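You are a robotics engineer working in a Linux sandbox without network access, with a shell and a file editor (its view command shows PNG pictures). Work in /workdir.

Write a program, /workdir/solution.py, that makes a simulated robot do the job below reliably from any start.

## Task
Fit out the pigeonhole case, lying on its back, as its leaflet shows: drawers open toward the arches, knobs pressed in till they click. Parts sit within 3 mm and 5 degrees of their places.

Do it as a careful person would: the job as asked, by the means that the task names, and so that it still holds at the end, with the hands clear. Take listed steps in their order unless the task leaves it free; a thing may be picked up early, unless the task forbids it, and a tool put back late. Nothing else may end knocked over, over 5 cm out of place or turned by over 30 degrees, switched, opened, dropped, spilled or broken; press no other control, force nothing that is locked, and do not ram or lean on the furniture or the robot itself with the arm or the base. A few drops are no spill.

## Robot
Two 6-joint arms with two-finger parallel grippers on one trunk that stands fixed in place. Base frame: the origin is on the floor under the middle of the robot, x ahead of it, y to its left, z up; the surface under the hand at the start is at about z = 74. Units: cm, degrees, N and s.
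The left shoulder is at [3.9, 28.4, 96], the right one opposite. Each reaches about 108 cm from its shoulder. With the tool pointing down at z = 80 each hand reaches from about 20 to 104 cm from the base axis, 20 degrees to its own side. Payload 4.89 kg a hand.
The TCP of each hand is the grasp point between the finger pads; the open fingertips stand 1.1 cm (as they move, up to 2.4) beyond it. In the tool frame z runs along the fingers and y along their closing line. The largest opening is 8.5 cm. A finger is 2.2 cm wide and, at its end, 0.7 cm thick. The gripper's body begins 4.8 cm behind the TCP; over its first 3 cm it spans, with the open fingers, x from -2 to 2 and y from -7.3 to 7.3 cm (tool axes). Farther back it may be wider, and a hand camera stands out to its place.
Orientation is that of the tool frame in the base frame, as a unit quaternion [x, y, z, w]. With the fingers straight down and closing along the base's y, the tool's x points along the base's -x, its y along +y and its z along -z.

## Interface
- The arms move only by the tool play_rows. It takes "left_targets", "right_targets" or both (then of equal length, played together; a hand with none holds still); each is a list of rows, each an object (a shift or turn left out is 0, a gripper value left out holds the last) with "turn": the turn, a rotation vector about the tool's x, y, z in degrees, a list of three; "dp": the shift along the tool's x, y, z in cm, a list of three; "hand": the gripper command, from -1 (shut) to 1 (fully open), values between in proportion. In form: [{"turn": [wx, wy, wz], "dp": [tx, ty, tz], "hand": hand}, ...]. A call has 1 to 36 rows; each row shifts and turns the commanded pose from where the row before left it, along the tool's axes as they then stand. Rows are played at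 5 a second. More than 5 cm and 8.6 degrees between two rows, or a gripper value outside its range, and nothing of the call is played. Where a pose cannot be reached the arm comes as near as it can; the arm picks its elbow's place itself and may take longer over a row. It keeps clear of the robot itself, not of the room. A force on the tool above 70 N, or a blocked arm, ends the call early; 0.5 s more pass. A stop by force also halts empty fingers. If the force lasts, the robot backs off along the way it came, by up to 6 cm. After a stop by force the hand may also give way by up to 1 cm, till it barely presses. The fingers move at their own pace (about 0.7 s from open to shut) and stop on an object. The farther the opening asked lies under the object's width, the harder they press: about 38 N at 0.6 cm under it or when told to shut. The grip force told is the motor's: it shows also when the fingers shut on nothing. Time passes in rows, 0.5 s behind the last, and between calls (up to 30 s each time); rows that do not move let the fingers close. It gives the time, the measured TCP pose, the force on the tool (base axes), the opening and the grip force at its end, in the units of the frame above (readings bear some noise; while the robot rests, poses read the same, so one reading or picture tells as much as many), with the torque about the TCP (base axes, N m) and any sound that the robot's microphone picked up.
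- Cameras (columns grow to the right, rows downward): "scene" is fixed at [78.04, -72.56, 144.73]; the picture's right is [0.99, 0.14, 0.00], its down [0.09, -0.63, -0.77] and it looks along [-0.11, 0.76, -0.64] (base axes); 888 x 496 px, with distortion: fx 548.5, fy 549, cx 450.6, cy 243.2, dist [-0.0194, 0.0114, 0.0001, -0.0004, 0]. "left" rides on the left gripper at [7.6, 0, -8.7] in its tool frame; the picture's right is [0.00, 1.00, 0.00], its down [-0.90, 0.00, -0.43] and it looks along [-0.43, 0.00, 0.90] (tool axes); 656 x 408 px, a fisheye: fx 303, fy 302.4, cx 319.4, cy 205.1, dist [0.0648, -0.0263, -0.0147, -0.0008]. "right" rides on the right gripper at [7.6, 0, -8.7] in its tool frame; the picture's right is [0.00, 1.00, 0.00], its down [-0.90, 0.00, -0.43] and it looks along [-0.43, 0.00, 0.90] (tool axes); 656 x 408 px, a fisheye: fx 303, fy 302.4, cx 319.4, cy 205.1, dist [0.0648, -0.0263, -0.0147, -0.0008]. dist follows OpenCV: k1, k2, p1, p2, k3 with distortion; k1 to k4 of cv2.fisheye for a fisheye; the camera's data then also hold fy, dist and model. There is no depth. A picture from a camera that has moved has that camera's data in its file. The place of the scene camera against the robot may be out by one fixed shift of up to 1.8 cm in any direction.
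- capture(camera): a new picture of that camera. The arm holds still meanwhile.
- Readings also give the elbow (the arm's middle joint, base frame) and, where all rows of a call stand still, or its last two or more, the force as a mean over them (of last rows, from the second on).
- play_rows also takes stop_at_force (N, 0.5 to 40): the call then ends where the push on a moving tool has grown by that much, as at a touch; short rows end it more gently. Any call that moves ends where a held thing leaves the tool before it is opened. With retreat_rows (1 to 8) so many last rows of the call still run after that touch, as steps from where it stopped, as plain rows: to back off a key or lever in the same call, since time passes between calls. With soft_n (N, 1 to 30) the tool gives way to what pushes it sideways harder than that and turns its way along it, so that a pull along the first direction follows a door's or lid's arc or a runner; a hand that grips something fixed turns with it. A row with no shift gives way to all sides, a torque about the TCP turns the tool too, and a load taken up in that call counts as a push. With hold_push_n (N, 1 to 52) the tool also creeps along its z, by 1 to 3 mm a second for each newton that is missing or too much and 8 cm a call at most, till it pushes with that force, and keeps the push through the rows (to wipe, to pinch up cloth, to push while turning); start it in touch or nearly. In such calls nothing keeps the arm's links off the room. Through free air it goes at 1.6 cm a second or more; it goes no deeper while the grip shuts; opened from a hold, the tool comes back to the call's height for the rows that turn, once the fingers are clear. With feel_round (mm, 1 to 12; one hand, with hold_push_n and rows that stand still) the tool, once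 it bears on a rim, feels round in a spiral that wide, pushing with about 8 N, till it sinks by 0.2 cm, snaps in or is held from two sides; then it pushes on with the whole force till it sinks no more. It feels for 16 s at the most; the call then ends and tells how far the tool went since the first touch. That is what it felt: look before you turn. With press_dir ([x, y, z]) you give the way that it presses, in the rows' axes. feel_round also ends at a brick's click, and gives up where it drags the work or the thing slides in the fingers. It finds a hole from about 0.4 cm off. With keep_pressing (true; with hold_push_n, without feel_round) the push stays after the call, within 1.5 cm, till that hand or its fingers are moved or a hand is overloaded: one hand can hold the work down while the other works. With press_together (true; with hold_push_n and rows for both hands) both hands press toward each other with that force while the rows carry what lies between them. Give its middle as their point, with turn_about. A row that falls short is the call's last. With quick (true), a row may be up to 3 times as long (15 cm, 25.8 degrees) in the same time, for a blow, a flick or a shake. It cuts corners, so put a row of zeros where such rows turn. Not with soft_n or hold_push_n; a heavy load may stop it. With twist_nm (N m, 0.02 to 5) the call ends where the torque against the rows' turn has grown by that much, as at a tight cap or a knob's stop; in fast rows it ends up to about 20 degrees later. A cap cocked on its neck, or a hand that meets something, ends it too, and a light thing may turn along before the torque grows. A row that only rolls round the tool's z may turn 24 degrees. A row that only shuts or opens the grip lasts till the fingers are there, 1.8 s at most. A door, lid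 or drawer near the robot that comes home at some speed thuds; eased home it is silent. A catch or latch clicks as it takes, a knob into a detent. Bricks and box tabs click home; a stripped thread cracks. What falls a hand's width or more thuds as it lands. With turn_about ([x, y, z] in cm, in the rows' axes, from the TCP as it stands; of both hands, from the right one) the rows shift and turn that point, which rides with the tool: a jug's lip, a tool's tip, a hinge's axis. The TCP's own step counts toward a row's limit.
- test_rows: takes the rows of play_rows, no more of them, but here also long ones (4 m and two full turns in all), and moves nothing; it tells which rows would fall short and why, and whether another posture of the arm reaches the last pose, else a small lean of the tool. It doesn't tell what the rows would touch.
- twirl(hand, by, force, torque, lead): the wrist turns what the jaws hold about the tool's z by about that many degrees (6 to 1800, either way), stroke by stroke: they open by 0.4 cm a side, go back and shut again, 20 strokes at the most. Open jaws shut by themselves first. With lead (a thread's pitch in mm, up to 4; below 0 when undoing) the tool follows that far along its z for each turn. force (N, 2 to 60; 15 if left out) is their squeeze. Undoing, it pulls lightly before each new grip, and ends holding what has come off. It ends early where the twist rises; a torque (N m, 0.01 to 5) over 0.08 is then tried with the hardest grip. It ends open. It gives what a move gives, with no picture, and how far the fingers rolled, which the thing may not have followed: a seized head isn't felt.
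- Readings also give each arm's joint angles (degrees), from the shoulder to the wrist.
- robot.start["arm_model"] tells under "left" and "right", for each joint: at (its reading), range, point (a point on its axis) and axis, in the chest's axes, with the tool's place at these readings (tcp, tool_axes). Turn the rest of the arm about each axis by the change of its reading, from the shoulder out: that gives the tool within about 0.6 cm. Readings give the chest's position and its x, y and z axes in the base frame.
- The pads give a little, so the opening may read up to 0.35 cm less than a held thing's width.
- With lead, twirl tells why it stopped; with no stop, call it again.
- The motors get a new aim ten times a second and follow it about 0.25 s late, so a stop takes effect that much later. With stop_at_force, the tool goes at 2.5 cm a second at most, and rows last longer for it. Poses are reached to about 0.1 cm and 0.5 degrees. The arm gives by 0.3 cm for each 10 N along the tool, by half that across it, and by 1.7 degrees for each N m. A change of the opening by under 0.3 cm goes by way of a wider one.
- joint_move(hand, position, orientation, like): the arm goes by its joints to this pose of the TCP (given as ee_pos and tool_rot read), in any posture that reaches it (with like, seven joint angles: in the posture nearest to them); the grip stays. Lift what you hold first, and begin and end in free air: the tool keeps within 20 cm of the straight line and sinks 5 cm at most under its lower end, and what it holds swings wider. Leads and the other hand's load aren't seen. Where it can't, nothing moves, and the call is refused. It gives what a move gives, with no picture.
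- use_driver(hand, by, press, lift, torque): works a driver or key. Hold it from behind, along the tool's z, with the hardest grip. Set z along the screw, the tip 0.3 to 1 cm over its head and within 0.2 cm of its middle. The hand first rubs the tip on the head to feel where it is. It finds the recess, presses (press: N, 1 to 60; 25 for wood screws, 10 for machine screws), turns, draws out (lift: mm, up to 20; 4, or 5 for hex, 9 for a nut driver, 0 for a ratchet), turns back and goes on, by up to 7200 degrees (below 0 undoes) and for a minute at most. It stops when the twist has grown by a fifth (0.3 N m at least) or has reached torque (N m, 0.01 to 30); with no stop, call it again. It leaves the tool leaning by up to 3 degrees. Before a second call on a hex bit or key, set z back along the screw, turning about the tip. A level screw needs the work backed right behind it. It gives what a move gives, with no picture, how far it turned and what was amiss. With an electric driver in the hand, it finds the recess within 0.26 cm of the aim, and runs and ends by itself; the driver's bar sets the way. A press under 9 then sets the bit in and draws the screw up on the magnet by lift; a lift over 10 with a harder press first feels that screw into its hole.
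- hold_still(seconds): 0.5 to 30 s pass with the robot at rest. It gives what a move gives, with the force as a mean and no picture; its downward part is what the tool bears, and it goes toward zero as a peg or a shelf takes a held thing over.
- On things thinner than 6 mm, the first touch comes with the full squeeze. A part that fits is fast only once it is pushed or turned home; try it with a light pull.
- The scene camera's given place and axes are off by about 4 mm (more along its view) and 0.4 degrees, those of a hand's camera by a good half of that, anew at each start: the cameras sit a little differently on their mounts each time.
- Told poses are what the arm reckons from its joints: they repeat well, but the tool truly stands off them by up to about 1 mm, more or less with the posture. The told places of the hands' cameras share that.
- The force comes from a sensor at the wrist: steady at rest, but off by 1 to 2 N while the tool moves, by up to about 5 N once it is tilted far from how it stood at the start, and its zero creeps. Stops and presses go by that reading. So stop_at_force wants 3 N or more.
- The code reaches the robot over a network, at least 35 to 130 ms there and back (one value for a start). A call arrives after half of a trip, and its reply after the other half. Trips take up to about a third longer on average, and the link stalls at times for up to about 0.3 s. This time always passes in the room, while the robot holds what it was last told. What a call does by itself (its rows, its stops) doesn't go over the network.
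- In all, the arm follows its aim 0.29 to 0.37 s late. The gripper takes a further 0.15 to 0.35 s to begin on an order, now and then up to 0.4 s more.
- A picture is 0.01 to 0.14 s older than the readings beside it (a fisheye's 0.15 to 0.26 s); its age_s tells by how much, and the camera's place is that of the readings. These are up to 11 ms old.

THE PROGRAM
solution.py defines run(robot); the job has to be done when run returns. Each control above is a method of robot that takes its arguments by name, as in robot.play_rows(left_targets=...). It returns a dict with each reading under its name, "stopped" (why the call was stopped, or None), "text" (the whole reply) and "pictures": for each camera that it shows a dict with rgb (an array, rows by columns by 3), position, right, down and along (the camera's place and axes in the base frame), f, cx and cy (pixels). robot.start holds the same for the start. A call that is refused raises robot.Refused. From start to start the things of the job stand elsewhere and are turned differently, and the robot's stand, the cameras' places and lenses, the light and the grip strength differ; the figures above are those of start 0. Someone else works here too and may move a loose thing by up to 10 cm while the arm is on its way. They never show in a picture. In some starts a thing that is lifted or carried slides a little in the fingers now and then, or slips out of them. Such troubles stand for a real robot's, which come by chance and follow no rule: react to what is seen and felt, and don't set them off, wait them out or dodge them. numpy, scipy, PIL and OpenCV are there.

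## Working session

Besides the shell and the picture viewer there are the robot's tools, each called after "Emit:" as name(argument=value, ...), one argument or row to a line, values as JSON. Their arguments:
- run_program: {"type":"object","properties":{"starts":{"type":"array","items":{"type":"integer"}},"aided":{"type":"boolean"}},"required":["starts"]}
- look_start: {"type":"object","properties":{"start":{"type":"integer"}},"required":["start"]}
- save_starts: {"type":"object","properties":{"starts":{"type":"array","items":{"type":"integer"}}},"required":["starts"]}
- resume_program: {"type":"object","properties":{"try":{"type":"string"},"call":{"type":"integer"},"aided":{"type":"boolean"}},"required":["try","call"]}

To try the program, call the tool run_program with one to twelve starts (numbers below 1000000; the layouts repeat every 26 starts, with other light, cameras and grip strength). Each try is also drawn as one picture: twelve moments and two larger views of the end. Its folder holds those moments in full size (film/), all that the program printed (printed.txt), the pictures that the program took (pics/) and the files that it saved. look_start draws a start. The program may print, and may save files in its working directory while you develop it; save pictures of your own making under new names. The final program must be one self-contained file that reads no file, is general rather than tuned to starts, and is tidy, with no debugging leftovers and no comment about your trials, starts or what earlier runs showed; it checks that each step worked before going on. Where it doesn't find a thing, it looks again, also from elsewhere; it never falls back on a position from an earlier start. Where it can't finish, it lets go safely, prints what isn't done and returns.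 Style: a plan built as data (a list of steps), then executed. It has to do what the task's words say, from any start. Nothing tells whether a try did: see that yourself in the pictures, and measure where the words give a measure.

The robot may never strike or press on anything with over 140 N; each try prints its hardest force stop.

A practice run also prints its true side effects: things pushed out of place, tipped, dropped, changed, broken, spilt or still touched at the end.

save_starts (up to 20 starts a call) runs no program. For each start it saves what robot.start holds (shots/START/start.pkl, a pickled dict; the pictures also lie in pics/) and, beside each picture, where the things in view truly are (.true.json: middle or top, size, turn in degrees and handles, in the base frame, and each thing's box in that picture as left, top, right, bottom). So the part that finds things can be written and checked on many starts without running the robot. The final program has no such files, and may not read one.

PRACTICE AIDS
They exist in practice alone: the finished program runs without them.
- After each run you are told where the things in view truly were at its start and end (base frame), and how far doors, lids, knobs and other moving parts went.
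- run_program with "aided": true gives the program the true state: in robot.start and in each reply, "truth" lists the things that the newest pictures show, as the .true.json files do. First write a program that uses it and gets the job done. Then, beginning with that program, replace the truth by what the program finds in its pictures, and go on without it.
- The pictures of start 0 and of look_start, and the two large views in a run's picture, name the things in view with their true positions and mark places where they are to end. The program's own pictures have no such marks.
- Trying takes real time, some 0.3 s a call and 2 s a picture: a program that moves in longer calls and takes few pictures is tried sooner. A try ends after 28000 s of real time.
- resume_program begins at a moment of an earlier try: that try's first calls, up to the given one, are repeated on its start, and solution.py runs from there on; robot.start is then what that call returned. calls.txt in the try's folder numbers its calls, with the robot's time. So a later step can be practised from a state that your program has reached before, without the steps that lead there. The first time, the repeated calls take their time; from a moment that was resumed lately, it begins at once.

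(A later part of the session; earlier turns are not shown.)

View /workdir/pics/a.png

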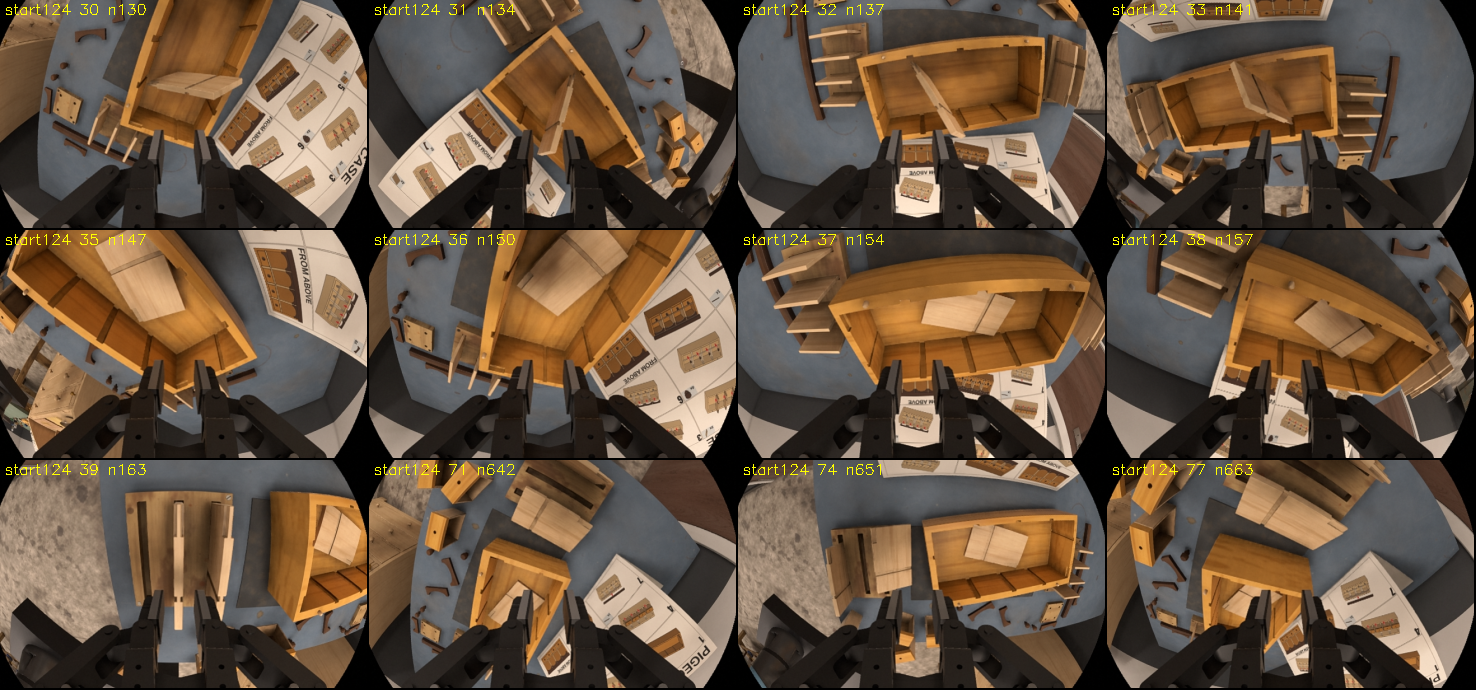

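```bash
cd /workdir; cat src/75_planner.py; cat src/70_finder.py
```

```text
# --------------------------------------------------------- choosing how to hold a part

LEANS = sorted((*range(-50, 51, 10), -35, 35), key=abs)


@dataclass
class Move:
    """A way to take a part to a goal: its place in the case or, with no place, the table."""
    cost: float
    arm: Arm
    part: Thing
    grip: Grip
    hold: np.ndarray
    goal: np.ndarray
    place: np.ndarray
    proud: float            # it is let go this far over its goal
    sequel: "Move" = None   # how the other hand takes it on from there


def shortfall(room, wanted):
    return np.inf if room < 0.12 else 6 * max(0.0, 1 - room / wanted) ** 2


class Planner:
    """Weighs arms, grips and leans by how much room and reach they leave."""

    def __init__(self, bench):
        self.bench = bench
        self.shunned = []       # moves that have gone wrong

    def awkwardness(self, arm, pose, grip, load, others, tips_need):
        """How awkward it is for the hand to stand at this pose, and to rise from it."""
        if slope(-pose[:3, 2]) > 62 or not arm.reaches(pose):
            return np.inf
        top = arm.lifted(pose, grip.opening, load)
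        slant = np.hypot(*(top - pose)[:2, 3])
        if slant > 3 or not arm.reaches(top):
            return np.inf
        hand = pose @ stack(hand_boxes(round(grip.width, 1))[:2], hand_boxes(round(grip.opening, 1)))
        if lowest(hand) < TABLE - 0.15:
            return np.inf
        around, links = stack(others, self.bench.room), arm.link_boxes(pose)
        parked, = [other.parked for other in self.bench.arms if other is not arm]
        return (slope(-pose[:3, 2]) / 20 + slant + max(0, 30 - arm.joints(top)[2]) / 15
                + shortfall(gaps(hand[:6], others).min(), tips_need)
                + shortfall(gaps(hand[6:], around).min(), 1.0)
                + shortfall(gaps(links, around).min() - 0.8, 3.0)
                + shortfall(gaps(stack(links, arm.boxes(top, grip.opening)), parked, 9).min() - 5, 4))

    @functools.lru_cache(maxsize=None)
    def taking(self, part, arm, grip, flip, lean, without):
        """What it costs to take a part in this way, if the things `without` were gone."""
        kind, others = part.kind, self.bench.boxes(part, *without)
        hold, held = grip.hold(flip, lean), part.pose @ grip.swing
        cost = self.awkwardness(arm, held @ hold, grip, inverse(hold) @ kind.boxes, others, 0.7)
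        if cost == np.inf or (grip.slew and gaps(held @ kind.boxes, others).min() < 0.5):
            return np.inf
        eye = (held @ hold @ arm.mount)[:3, 3]
        return (cost + 3 * hidden(eye, moved(part.pose, kind.shape.points[::5]), others).mean()
                + 2 * sum(move.arm is arm and np.allclose(move.hold, hold) for move in self.shunned))

    def choose(self, part, place=None, spot=None, without=(), least=30.0, allowed=None):
        """The least awkward move of a part to a place or a spot; None if all cost too much."""
        bench, kind, best = self.bench, part.kind, None
        others = bench.boxes(part, *without)
        if kind in (DRAWER, VALANCE) and place is not None and part.tilt > 30:
            return None         # which way it faces is told once it is set right
        goals = [spot] if place is None else [bench.case.pose @ place @ turn(z=yaw) for yaw
                                              in range(0, 360, max(kind.period, 45))]
        grips = [grip for grip in kind.grips
                 if slope((part.pose @ grip.pivot)[:3, 2]) < (60 if kind is KNOB else 110)
                 and (part.tilt > 10 or not any(grip.face))]

        def releases(grip):
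            """How far over its goal the part may be let go, and at what cost."""
            if place is not None and kind.flush:
                return [(grip.depth, 0)]
            if grip.face == KNOB_FOOT:      # laid on its side, the fingertips stand out under it
                return [(0.3, 0)]
            return [(0, 0), (3.0, 2)][:1 + (place is not None and kind.tall)]

        for lean, grip, arm, flip in itertools.product(LEANS, grips, bench.arms, (0, 180)):
            cost = grip.cost + (0 if place is None else grip.risk) + 0.3 * (arm is not bench.active)
            if cost + abs(lean) / 10 >= least + part.tilt / 10 or (allowed and not allowed(arm, grip)):
                continue
            cost += self.taking(part, arm, grip, flip, lean, tuple(without))
            if cost >= least:
                continue
            hold = grip.hold(flip, lean)
            load = inverse(hold) @ kind.boxes
            for goal, (proud, extra) in itertools.product(goals, releases(grip)):
                end = shift(z=proud + 0.25 * bool(proud)) @ goal @ hold
                total = cost + extra + self.awkwardness(arm, end, grip, load, others, 0.2)
                if total < least:
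                    least, best = total, Move(total, arm, part, grip, hold, goal, place, proud)
        return best

    def free_spots(self, part):
        """Poses in which a part has room to wait for its turn, in its rack or on the table."""
        bench, kind = self.bench, part.kind
        if kind.rack:
            others = bench.boxes(part, *[thing for thing in bench.things if not thing.kind.shape])
            return [slot @ turn(z=yaw) for slot in bench.slots[kind] for yaw in (0, 180)
                    if gaps(slot @ kind.boxes, others).min() > 1]
        return self.table_spots(part, min(part.tilt, 100) if kind is KNOB and part.tilt > 45 else 0)

    def table_spots(self, part, about_x, about_y=0):
        """Poses with room on the table between the arms, for a part that is tipped like this."""
        bench, kind = self.bench, part.kind
        others = stack(bench.boxes(part), bench.case.pose @ block(42, 26, 9))
        rest = kind.resting((0, 0, 0, about_x, about_y, 0))
        spots = [bench.table @ shift(x, y) @ turn(z=yaw) @ rest for x, y, yaw in itertools.product(
            np.arange(8, bench.length - 8, 4), range(7, 50, 4), range(0, 360, 45))]

        def roomy(spot):
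            outline = moved(inverse(bench.table) @ spot @ kind.boxes[0], CORNERS)[:, :2]
            return (np.all((outline > 3.5) & (outline < (bench.length - 4, TABLE_DEPTH - 8)))
                    and gaps(spot @ kind.boxes, others).min() > 2.5)

        spots.sort(key=lambda spot: np.linalg.norm(spot[:2, 3] - (55, 0)))
        return list(itertools.islice(filter(roomy, spots), 0, 200, 5))

    @staticmethod
    def astray(part):
        """Whether a part leans, stands on its head or has stuck on its way in."""
        return part.tilt > (135 if part.kind is KNOB else 4) or lowest(part.boxes) > TABLE + 0.7

    def parking(self, move):
        """Where to put down the part in the fingers: back where it stood, or on a free spot."""
        part, load, others = move.part, move.arm.load, self.bench.boxes()
        spots = [part.pose @ move.grip.swing] * (not self.astray(part)) + self.free_spots(part)
        if part.kind is CORNICE:
            spots += self.table_spots(part, 90) + self.table_spots(part, 180)
        costs = [self.awkwardness(move.arm, end, move.grip, load.boxes, others, 0.2)
                 for end in stack(spots) @ inverse(load.pose)]
        if min(costs, default=np.inf) == np.inf:
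            raise Trouble(f"there is no room to put the {part.kind.name} down")
        return spots[np.argmin(costs)]

    def relay(self, part, place, without=(), least=40.0):
        """A move to a spot on the table from where the part gets to its place more easily."""
        best = None
        for spot in self.free_spots(part):
            second = self.choose(Thing(part.kind, spot), place, None, [part, *without], min(least, 9))
            first = second and self.choose(part, None, spot, without, least - second.cost)
            if first:
                least, best = first.cost + second.cost - 0.5, first
        return best

    def turn_round(self, part, without, least):
        """A move that leaves a fallen part on its side, but where it can be set upright."""
        best, uprights, up = None, self.free_spots(part)[:8], part.pose[2, :3]
        x, y, z = np.sign(up) * (abs(up) == abs(up).max())
        for spot in self.table_spots(part, 90 * (z - y), 90 * x):
            first, lying = self.choose(part, None, spot, without, least), Thing(part.kind, spot)
            for upright in uprights if first else ():
                second = self.choose(lying, None, upright, without, least - first.cost)
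                if second:
                    least, best = first.cost + second.cost, first
        return best

    def hand_to_hand(self, part):
        """A move that turns a fallen part by a quarter, as one hand passes it to the other."""
        best, least = None, 60
        spots = self.table_spots(part, 90 * (part.tilt > 135))
        for spot, giver, end in itertools.product(spots, self.bench.arms, (1, -1)):
            held = Thing(part.kind, shift(z=17) @ spot @ turn(x=-45))
            second = self.choose(held, None, spot, [part], min(least, 12), lambda arm, grip:
                                 arm is not giver and grip.aside * end < 0 and not grip.slew)
            first = second and self.choose(part, None, held.pose, (), least - second.cost,
                                           lambda arm, grip: arm is giver and grip.aside * end > 0)
            if first and gaps(*[move.arm.boxes(held.pose @ move.hold, move.grip.opening)
                                for move in (first, second)]).min() > 2:
                first.sequel, second.part = second, part
                least, best = first.cost + second.cost, first
        return best

    def plan(self, kind, places):
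        """Shares out the places among the parts, and returns the move to begin with."""
        parts = self.bench.loose(kind)
        if not parts:
            raise Trouble(f"no {kind.name} was found")
        self.taking.cache_clear()
        for part in filter(self.astray, parts):     # it may be in the others' way, so it goes first
            if kind is CORNICE and part.tilt > 60 and (move := self.hand_to_hand(part)):
                return move
            twins = [Thing(kind, pose) for pose in part.twins]
            moves = [move for twin in twins for place in places
                     if (move := self.choose(twin, place, without=[part]))]
            moves = moves or [move for twin in twins if (move := self.relay(twin, places[0], [part]))]
            least = min([move.cost for move in moves], default=40)
            if kind is not KNOB and part.tilt > 60 and least > 8:
                turns = [move for twin in twins if (move := self.turn_round(twin, [part], least))]
                moves = turns or moves
            if moves:
                move = min(moves, key=lambda move: move.cost)
                part.pose, move.part = move.part.pose, part
                return move
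        costs = [[getattr(self.choose(part, place, without=parts, least=15), "cost", 30)
                  for place in places] for part in parts]
        pairs = [(parts[i], places[j]) for i, j in zip(*linear_sum_assignment(costs))]
        moves = [move for part, place in pairs if (move := self.choose(part, place))]
        if not moves:
            moves = [move for part, place in pairs if (move := self.relay(part, place))]
        move = min(moves, key=lambda move: move.cost, default=None)
        if move is None:
            raise Trouble(f"no {kind.name} can be taken to its place")
        if move.place is not None and move.cost > 5 and kind.height < 2:
            return self.relay(move.part, move.place, least=move.cost + 1) or move
        return move


# ------------------------------------------------------------------- finding the parts

class Finder:
    """Finds the loose parts on the bench, and finds them again when they have moved."""

    def __init__(self, bench):
        self.bench = bench

    def missing(self, *kinds):
        return [kind for kind in kinds
                if sum(thing.kind is kind for thing in self.bench.things) < kind.count]

    def take_stock(self, *kinds):
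        """Surveys the table afresh while parts of these kinds are unaccounted for."""
        bench = self.bench
        for again in (False, True, True, True):
            if again and self.missing(*kinds):
                bench.views = []
                bench.survey()
            for kind in self.missing(*kinds):
                grid = Grid(bench.table, (-4, bench.length), (-4, TABLE_DEPTH), 0.2)
                if not kind.rack:
                    self.search(kind, bench.views, grid)
                elif kind not in bench.slots:
                    self.find_rack(kind, bench.views, grid)
                    continue
                if kind.tall and self.missing(kind):
                    self.rummage(kind, bench.views[:], bench.case.pose[:3, 3], 60)

    def seek(self, kind, spot):
        """Looks for a part round the spot where it was last, then all over the table."""
        bench = self.bench
        bench.views = []
        looks = [(yaw, 28, (0, 15, 30)) for yaw in (30, 150, 90, -90)]
        if kind.tall:
            looks += [(yaw, 19, (20, 5)) for yaw in (-150, -30, 30, 90, 150)]
        for yaw, height, leans in looks:
            yaw += heading(bench.table)
            for arm in bench.nearest(spot):
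                if arm in bench.calibrated and bench.look_at(
                        arm, spot + moved(turn(z=yaw), (-3, 0, 0)), TABLE + height,
                        yaw + np.array([0, 30, -30, 60, -60]), leans):
                    break
        if kind.tall:
            near = [part for part in bench.loose(kind) if np.hypot(*(part.pose[:3, 3] - spot)[:2]) < 18]
            self.rummage(kind, bench.views[:], spot, 25, near)
        else:
            self.search(kind, bench.views, Grid(shift(*spot[:2], TABLE), (-35, 35), (-35, 35), 0.2))
        self.take_stock(kind)

    def rummage(self, kind, views, spot, radius, near=()):
        """Finds a tall part however it has come to lie, and anew those `near` that it may have hit."""
        bench, size, foot = self.bench, kind.size, shift(z=-kind.height)
        bench.things = [thing for thing in bench.things if thing not in near]
        stayed = stack(*[part.pose @ foot @ turn(*lean * (size == size[:2].max())) @ inverse(foot)
                         @ kind.middle for part in near for lean in range(-8, 9)])
        middles = stack(stayed, boxes_on(find_rods(views, spot, radius, bench.boxes()), size))
        while self.missing(kind):
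            known, tried = bench.boxes(), []
            solid = stack(*[thing.boxes for thing in bench.things if thing.kind.shape])
            trust = 0.2 * (np.arange(len(middles)) < len(stayed))
            for k in np.argsort(-outlined(views, middles, size, known) - trust):
                pose = middles[k] @ inverse(kind.middle)
                if len(tried) < 10 and gaps(pose @ kind.boxes, solid).min() > -0.3 and all(
                        distance(middles[k], other @ kind.middle) > 0.4 for _, other in tried):
                    pose, support = self.either_way(views, kind, kind.flips(pose)[0], known)
                    lines = outlined(views, stack(pose @ kind.middle), size, known)[0]
                    tried.append((support + lines + trust[k], pose))
            score, pose = max(tried, key=lambda entry: entry[0], default=(0, None))
            note("rummage", np.sort([entry[0] for entry in tried])[::-1][:3], pose is not None and (pose[:3, 3], slope(pose[:3, 2])))
            if score < 0.9:
                return
            bench.things.append(Thing(kind, pose))
            if kind is DRAWER:
                self.front(bench.things[-1], views)

    def search(self, kind, views, grid):
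        """Adds to the bench's things those of this kind that the views show."""
        bench, others, found = self.bench, self.bench.boxes(), []
        looks = [(shift(z=kind.top), kind.top - 0.6 * (kind is KNOB), kind.shape, kind.period, 0),
                 *[(kind.resting(face), 0.7, *facts) for face, *facts in kind.fallen]]
        for rest, height, outline, period, doubt in looks:
            image = grid.slice(views, TABLE + height, kind.colour, 4, others)
            inside, outside = outline.pattern(0.25)
            yaws = np.arange(0, period, 50 / (5 + abs(inside).max() * 1.5))
            for score, pose in grid.match([(image, inside, 1), (image, outside, -1)], yaws, 1.4):
                if score >= kind.score and gaps(pose @ rest @ kind.boxes, others).min() > -0.4:
                    seeing = self.best_views(views, pose @ rest, others)
                    pose, support = self.either_way(seeing, kind, pose @ rest, others)
                    merit = score / kind.score + support - doubt - 0.5 * (len(seeing) < 2)
                    found.append((merit, support, pose))
                    note("cand", kind.name, len(seeing), score, support, pose[:3, 3], slope(pose[:3, 2]))
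        for merit, support, pose in sorted(found, key=lambda entry: -entry[0]):
            if (merit > 1.75 and support > 0.45 and self.missing(kind)
                    and gaps(pose @ kind.boxes, bench.boxes()).min() > -0.4):
                bench.things.append(Thing(kind, pose))
                if kind is DRAWER:
                    self.face(bench.things[-1], views)
                elif kind is CORNICE:
                    self.underside(bench.things[-1], views)

    def find_rack(self, kind, views, grid):
        """Finds a rack by the whole row of parts that waits in it."""
        bench, others = self.bench, self.bench.boxes()
        tops = [rectangle(*2 * kind.size[:2], *slot) for slot in kind.slots]
        inside, outside = Prism(tops, 0).pattern(0.25)
        image = grid.slice(views, TABLE + kind.top, kind.colour, 4, others)
        for score, pose in grid.match([(image, inside, 1), (image, outside, -1)], range(0, 180, 2))[:3]:
            rack = Thing(Kind("rack", None, stack(block(*kind.rack, 1.9))), pose @ shift(z=1.9))
            slots = [pose @ shift(*slot, kind.top) for slot in kind.slots]
            row = [self.either_way(self.best_views(views, slot, others), kind, slot, stack(
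                others, rack.boxes, *[other @ kind.boxes for other in slots if other is not slot]))
                for slot in slots]
            note("rack", kind.name, score, np.array([support for _, support in row]), pose[:3, 3])
            if score > kind.score and min(support for _, support in row) > 0.45:
                bench.slots[kind] = [pose for pose, _ in row]
                bench.things += [rack, *[Thing(kind, pose) for pose, _ in row]]
                return

    def either_way(self, views, kind, pose, blockers):
        """Measures a part; one with two unlike ends is tried both ways round."""
        poses, middle = [pose], shift(*(pose @ kind.middle)[:3, 3])
        if kind is KNOB:
            poses.append(middle @ turn(z=180) @ inverse(middle) @ pose)
        elif kind in (DIVIDER, VALANCE):
            poses.append(pose @ turn(z=180))
        return max([self.measure(views, kind, pose, blockers, 4) for pose in poses],
                   key=lambda entry: entry[1])

    @staticmethod
    def measure(views, kind, pose, blockers, reach):
        """Fits a part's pose; it stands, and on the table, unless several views plainly say not."""
        reaches, middle = (reach, 4, 3, 2), inverse(pose) @ shift(*(pose @ kind.middle)[:3, 3])
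        tilt = len(views) > 2
        free, best = fit(views, kind.shape, pose, (0.3, 0.3, 0.1, tilt, tilt, 4), blockers, reaches,
                         pivot=middle)
        if slope(pose[:3, 2]) > 2.5:
            return free, best
        spread = np.array([0.3, 0.3, 0.1, 0, 0, 3 * (kind is not KNOB)])
        pose, support = fit(views, kind.shape, shift(*pose[:3, 3]) @ turn(z=heading(pose)), spread,
                            blockers, reaches)
        above = pose[2, 3] - TABLE - kind.top
        if above < (0.6 if kind.rack else 0.18):
            pose, support = fit(views, kind.shape, shift(z=-above) @ pose, spread * (1, 1, 0, 0, 0, 1),
                                blockers, (3, 2))
        return (free, best) if best > support + 0.12 and slope(free[:3, 2]) > 2.5 else (pose, support)

    @staticmethod
    def best_views(views, pose, blockers):
        point = pose[:3, 3]
        seeing = [view for view in views if view.shows(point[None], blockers)[0]]
        return sorted(seeing, key=lambda view: np.sum((view.eye - point) ** 2)
                      / (view.eye - point)[2])[:5]

    def underside(self, cornice, views):
        """Turns the cornice's frame so that the side with the two holes is its bottom."""
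        def darkness(pose):
            found = []
            for view, x in itertools.product(views, DOWELS):
                points = moved(pose, [(x + dx, 0, -CORNICE.height) for dx in (0, -0.9, 0.9)])
                if (unit(points[0] - view.eye) @ pose[:3, 2] > 0.3
                        and view.shows(points, self.bench.boxes(cornice)).all()):
                    hole, *wood = sample(view.tones, view.project(points)[None])[0, :, 2]
                    found.append(min(wood) - hole)
            note("holes", slope(pose[:3, 2]), np.array(found))
            return np.median(found or 0)

        other = cornice.pose @ shift(z=-CORNICE.height) @ turn(y=180)
        if darkness(other) > max(darkness(cornice.pose), 0.25):
            cornice.pose = other

    def front(self, drawer, views):
        """Turns a drawer's frame so that z points out of its front, which is the warmer wood."""
        band = level(walk(rectangle(7.1, 3.9), 0.4, 0.3)[0], -0.5)

        def warmth(pose):
            points, warm = moved(pose, np.r_[band, band * (0.6, 0.6, -0.1)]), [0]
            for view in views:
                shown = view.shows(points, self.bench.boxes())
                warm.extend(sample(view.tones, view.project(points)[None])[0, shown, 0])
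            return np.median(warm)

        drawer.pose = max(DRAWER.flips(drawer.pose), key=warmth)
        if drawer.tilt < 30:
            self.face(drawer, views)

    def face(self, drawer, views):
        """Turns a drawer's frame so that y points out of its open side.

        Into the open side the light falls from above, so it is darkest under the front.
        """
        bench, vote = self.bench, 0.0
        across, depths = np.mgrid[-2.7:2.7:7j, 1.3:7.9:12j].reshape(2, -1)
        for yaw in (None, -90, 90, -60, 120, -120, 60):
            if yaw is not None:
                way = drawer.pose @ turn(z=yaw)
                views = bench.look_at(bench.nearest(way[:3, 3])[0], moved(way, (-8, 0, -4)),
                                      TABLE + 18, [heading(way)], (0, 15))
            for view, side in itertools.product(views, (1, -1)):
                points = moved(drawer.pose, np.c_[across, 0 * across + 1.9 * side, -depths])
                facing = side * unit(view.eye - points.mean(0)) @ drawer.pose[:3, 1]
                shown = view.shows(points, bench.boxes(drawer))
                if facing > 0.28 and shown.mean() > 0.6:
                    light = sample(view.tones, view.project(points)[None])[0, shown, 2]
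                    vote += side * facing * (np.polyfit(depths[shown], light, 1)[0] - 0.015)
            if abs(vote) > 0.04:
                break
        drawer.pose = drawer.pose @ turn(z=180 * (vote < 0))
```

```bash
cd /workdir; cat dev/mk.sh; cat dev/hook.py; ls -t dev | head -30; cat dev/t101.py; grep -l "replay(" dev/*.py
```

```text
cd /workdir && cat src/*.py dev/hook.py > solution.py && python -m py_compile solution.py && (python -m pyflakes solution.py 2>/dev/null; true)

# ---- dev hook
import pickle as _pickle, time as _time, traceback as _tb, sys as _sys, re as _re
np.set_printoptions(precision=2,suppress=True,linewidth=200)
_LIMIT=4500;_LOG=[];_S={'n':0,'t':0,'bench':None,'states':[]}
def _fmt(a):
    if isinstance(a,(float,np.floating)): return f'{a:.2f}'
    if isinstance(a,tuple): return ' '.join(map(_fmt,a))
    if isinstance(a,np.ndarray): return '['+' '.join(f'{x:.2f}' for x in a.ravel())+']'
    if isinstance(a,Grip): return f'G({a.width:.1f},{a.depth},{a.yaw:.0f},{a.aside},{a.slew})'
    return str(a)
_NF=open('notes.txt','w')
def note(*a): print(f"{_S['t']:.0f}s c{_S['n']} v{len(_LOG)-1}",_fmt(a),flush=True,file=_NF)
def _state(b):
    return dict(things=[(t.kind.name,t.pose.copy(),t.fitted,t.kind.boxes if t.kind.name=='rack' else None) for t in b.things],mounts={a.name:a.mount for a in b.arms},table=b.table,length=b.length,
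        room=b.room,unknown=b.unknown,active=b.active and b.active.name,calibrated=[a.name for a in b.calibrated],call=_S['n'],view=len(_LOG))
_vi=View.__init__
def _init(self,picture,arm):
    _vi(self,picture,arm)
    f=_sys._getframe(1);names=[]
    while f and len(names)<5: names.append(f.f_code.co_name);f=f.f_back
    b=_S['bench']
    _LOG.append(dict(tag='/'.join(names[1:4]),arm=arm.name,hand=arm.pose,opening=arm.opening,mount=arm.mount,time=arm.reply['time'],rgb=cv2.imencode('.png',self.rgb)[1],
        load=arm.load and (arm.load.kind.name,arm.load.pose.copy()),state=b and _state(b),truth=_S.get('truth')))
    self.no=len(_LOG)-1
View.__init__=_init
_bi=Bench.__init__
def _binit(self,robot): _bi(self,robot);_S['bench']=self
Bench.__init__=_binit
class _Robot:
    def __init__(s,r): s.r=r;s.start=r.start;s.Refused=r.Refused
    def __getattr__(s,name):
        def call(**k):
            if _S['t']>_LIMIT: raise RuntimeError('dev time limit')
            out=getattr(s.r,name)(**k);_S['n']+=1;_S['t']=out.get('time',_S['t'])
            if name=='capture': _S['truth']=out.get('truth')
            extra=[l for l in out['text'].split('\n') if l.strip() and not _re.match(r'(time|left_|right_|chest|picture)',l.strip())]
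            extra=[l.replace("the force on the tool changed by as much as was asked; the commanded pose now lies on the row's line, as far along as the tool got","F") for l in extra if 'joints allow' not in l and not _re.match('hardest press|stops so far',l)]
            if name!='capture' and (extra or out.get('stopped')): note('  >',name,[x for x in k if 'targets' not in x],' | '.join(extra)[:330])
            return out
        return call
_run=run
def run(robot):
    try: _run(_Robot(robot))
    except Exception as e: note('EXC',_tb.format_exc()[-900:]);print('EXC',repr(e))
    note('END')
    _pickle.dump(dict(log=_LOG,end=_state(_S['bench'])),open('log.pkl','wb'))
ends2.py
ends.py
src_031
final_031.py
t101.py
src_030
final_030.py
t100.py
t99.py
lib.py
t98.py
hook_flip.py
t97.py
src_027a
s81.pkl
t96.py
t95.py
t94.py
t93.py
e.py
t92.py
t91.py
s85.pkl
fin.py
t90.py
fw.py
final_026.py
src_026
t86.py
unused.py
"""dry run of carry_out/lift/pass_on/recover with a stub robot and stub vision"""
exec(open('/workdir/dev/t27.py').read().split("if __name__")[0])
def fit(views,shape,pose,*a,**k): return pose,1.0
FAIL=[]
def agreement(view,shape,pose,blockers): return 0.0 if FAIL and view.arm is FAIL[0] else 1.0
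class Rob:
    class Refused(Exception): pass
    def __init__(s,b): s.b=b;s.width=1;s.rows=0
    def reply(s):
        r={'text':'click','stopped':None}
        for a in s.b.arms:
            r.update({a.name+'_ee_pos':a.pose[:3,3],a.name+'_tool_rot':Rotation.from_matrix(a.pose[:3,:3]).as_quat(),a.name+'_grip_width':a.opening,a.name+'_ft_force':np.zeros(3),a.name+'_wrist_torque':np.zeros(3)})
        return r
    def hold_still(s,seconds): return s.reply()
    def capture(s,camera): return {'pictures':{camera:_PIC}}
    def play_rows(s,**k):
        import json;json.dumps(k)
        for a in s.b.arms:
            for row in k.get(a.name+'_targets',[]):
                assert np.linalg.norm(row['dp'])<5 and np.linalg.norm(row['turn'])<8.6
                a.pose=a.pose@as_pose(np.r_[row['dp'],row['turn']]);assert a.joints(a.pose) is not None
                if 'hand' in row: a.opening=(row['hand']+1)*4.25 or (s.width[a] if a in s.width else 0)
        return s.reply()
for n in map(int,sys.argv[1:]):
    b=world(n);b.unknown=stack(b.table @ box((0, b.length), (0, TABLE_DEPTH), (0, 10.2)));b.calibrated=list(b.arms);R=Rob(b);f=Fitter(b);T=time.time()
    for a in b.arms: a.robot=R;a.pose=a.rest;a.opening=8.5
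    f.finder.take_stock=lambda *k:None;f.finder.measure=lambda v,k,p,*a:(p,1.0);b.fit_case=lambda p:True
    f.push_home=lambda *a:0.0
    def note(*a):
        if a[0]=="trouble": print("  ",a[1])
    again=[];f.look_again=lambda part:again.append(round(part.tilt))
    plan=f.planner.plan
    def planned(kind,places):
        m=plan(kind,places);R.width={l.arm:l.grip.width for l in (m,m.sequel) if l}
        if m.sequel and not again and not getattr(R,'once',0): R.once=1;FAIL.append(m.sequel.arm)
        else: FAIL.clear()
        if kind is CORNICE: print('  cornice',round(m.part.tilt),m.arm.name,bool(m.sequel),'fail' if FAIL else '')
        return m
    f.planner.plan=planned
    for kind,places in PLAN:
        if kind is CORNICE: c=b.loose(CORNICE)[0];c.pose=CORNICE.flips(c.pose)[-1]
        f.work(kind,list(places))
    f.stand_clear();print(n,'fitted',sum(t.fitted for t in b.things),'looked again',again,[a.load for a in b.arms],f'{time.time()-T:.0f}s',flush=True)
dev/fin.py
dev/t90.py
dev/t93.py
dev/t95.py
dev/t99.py
```

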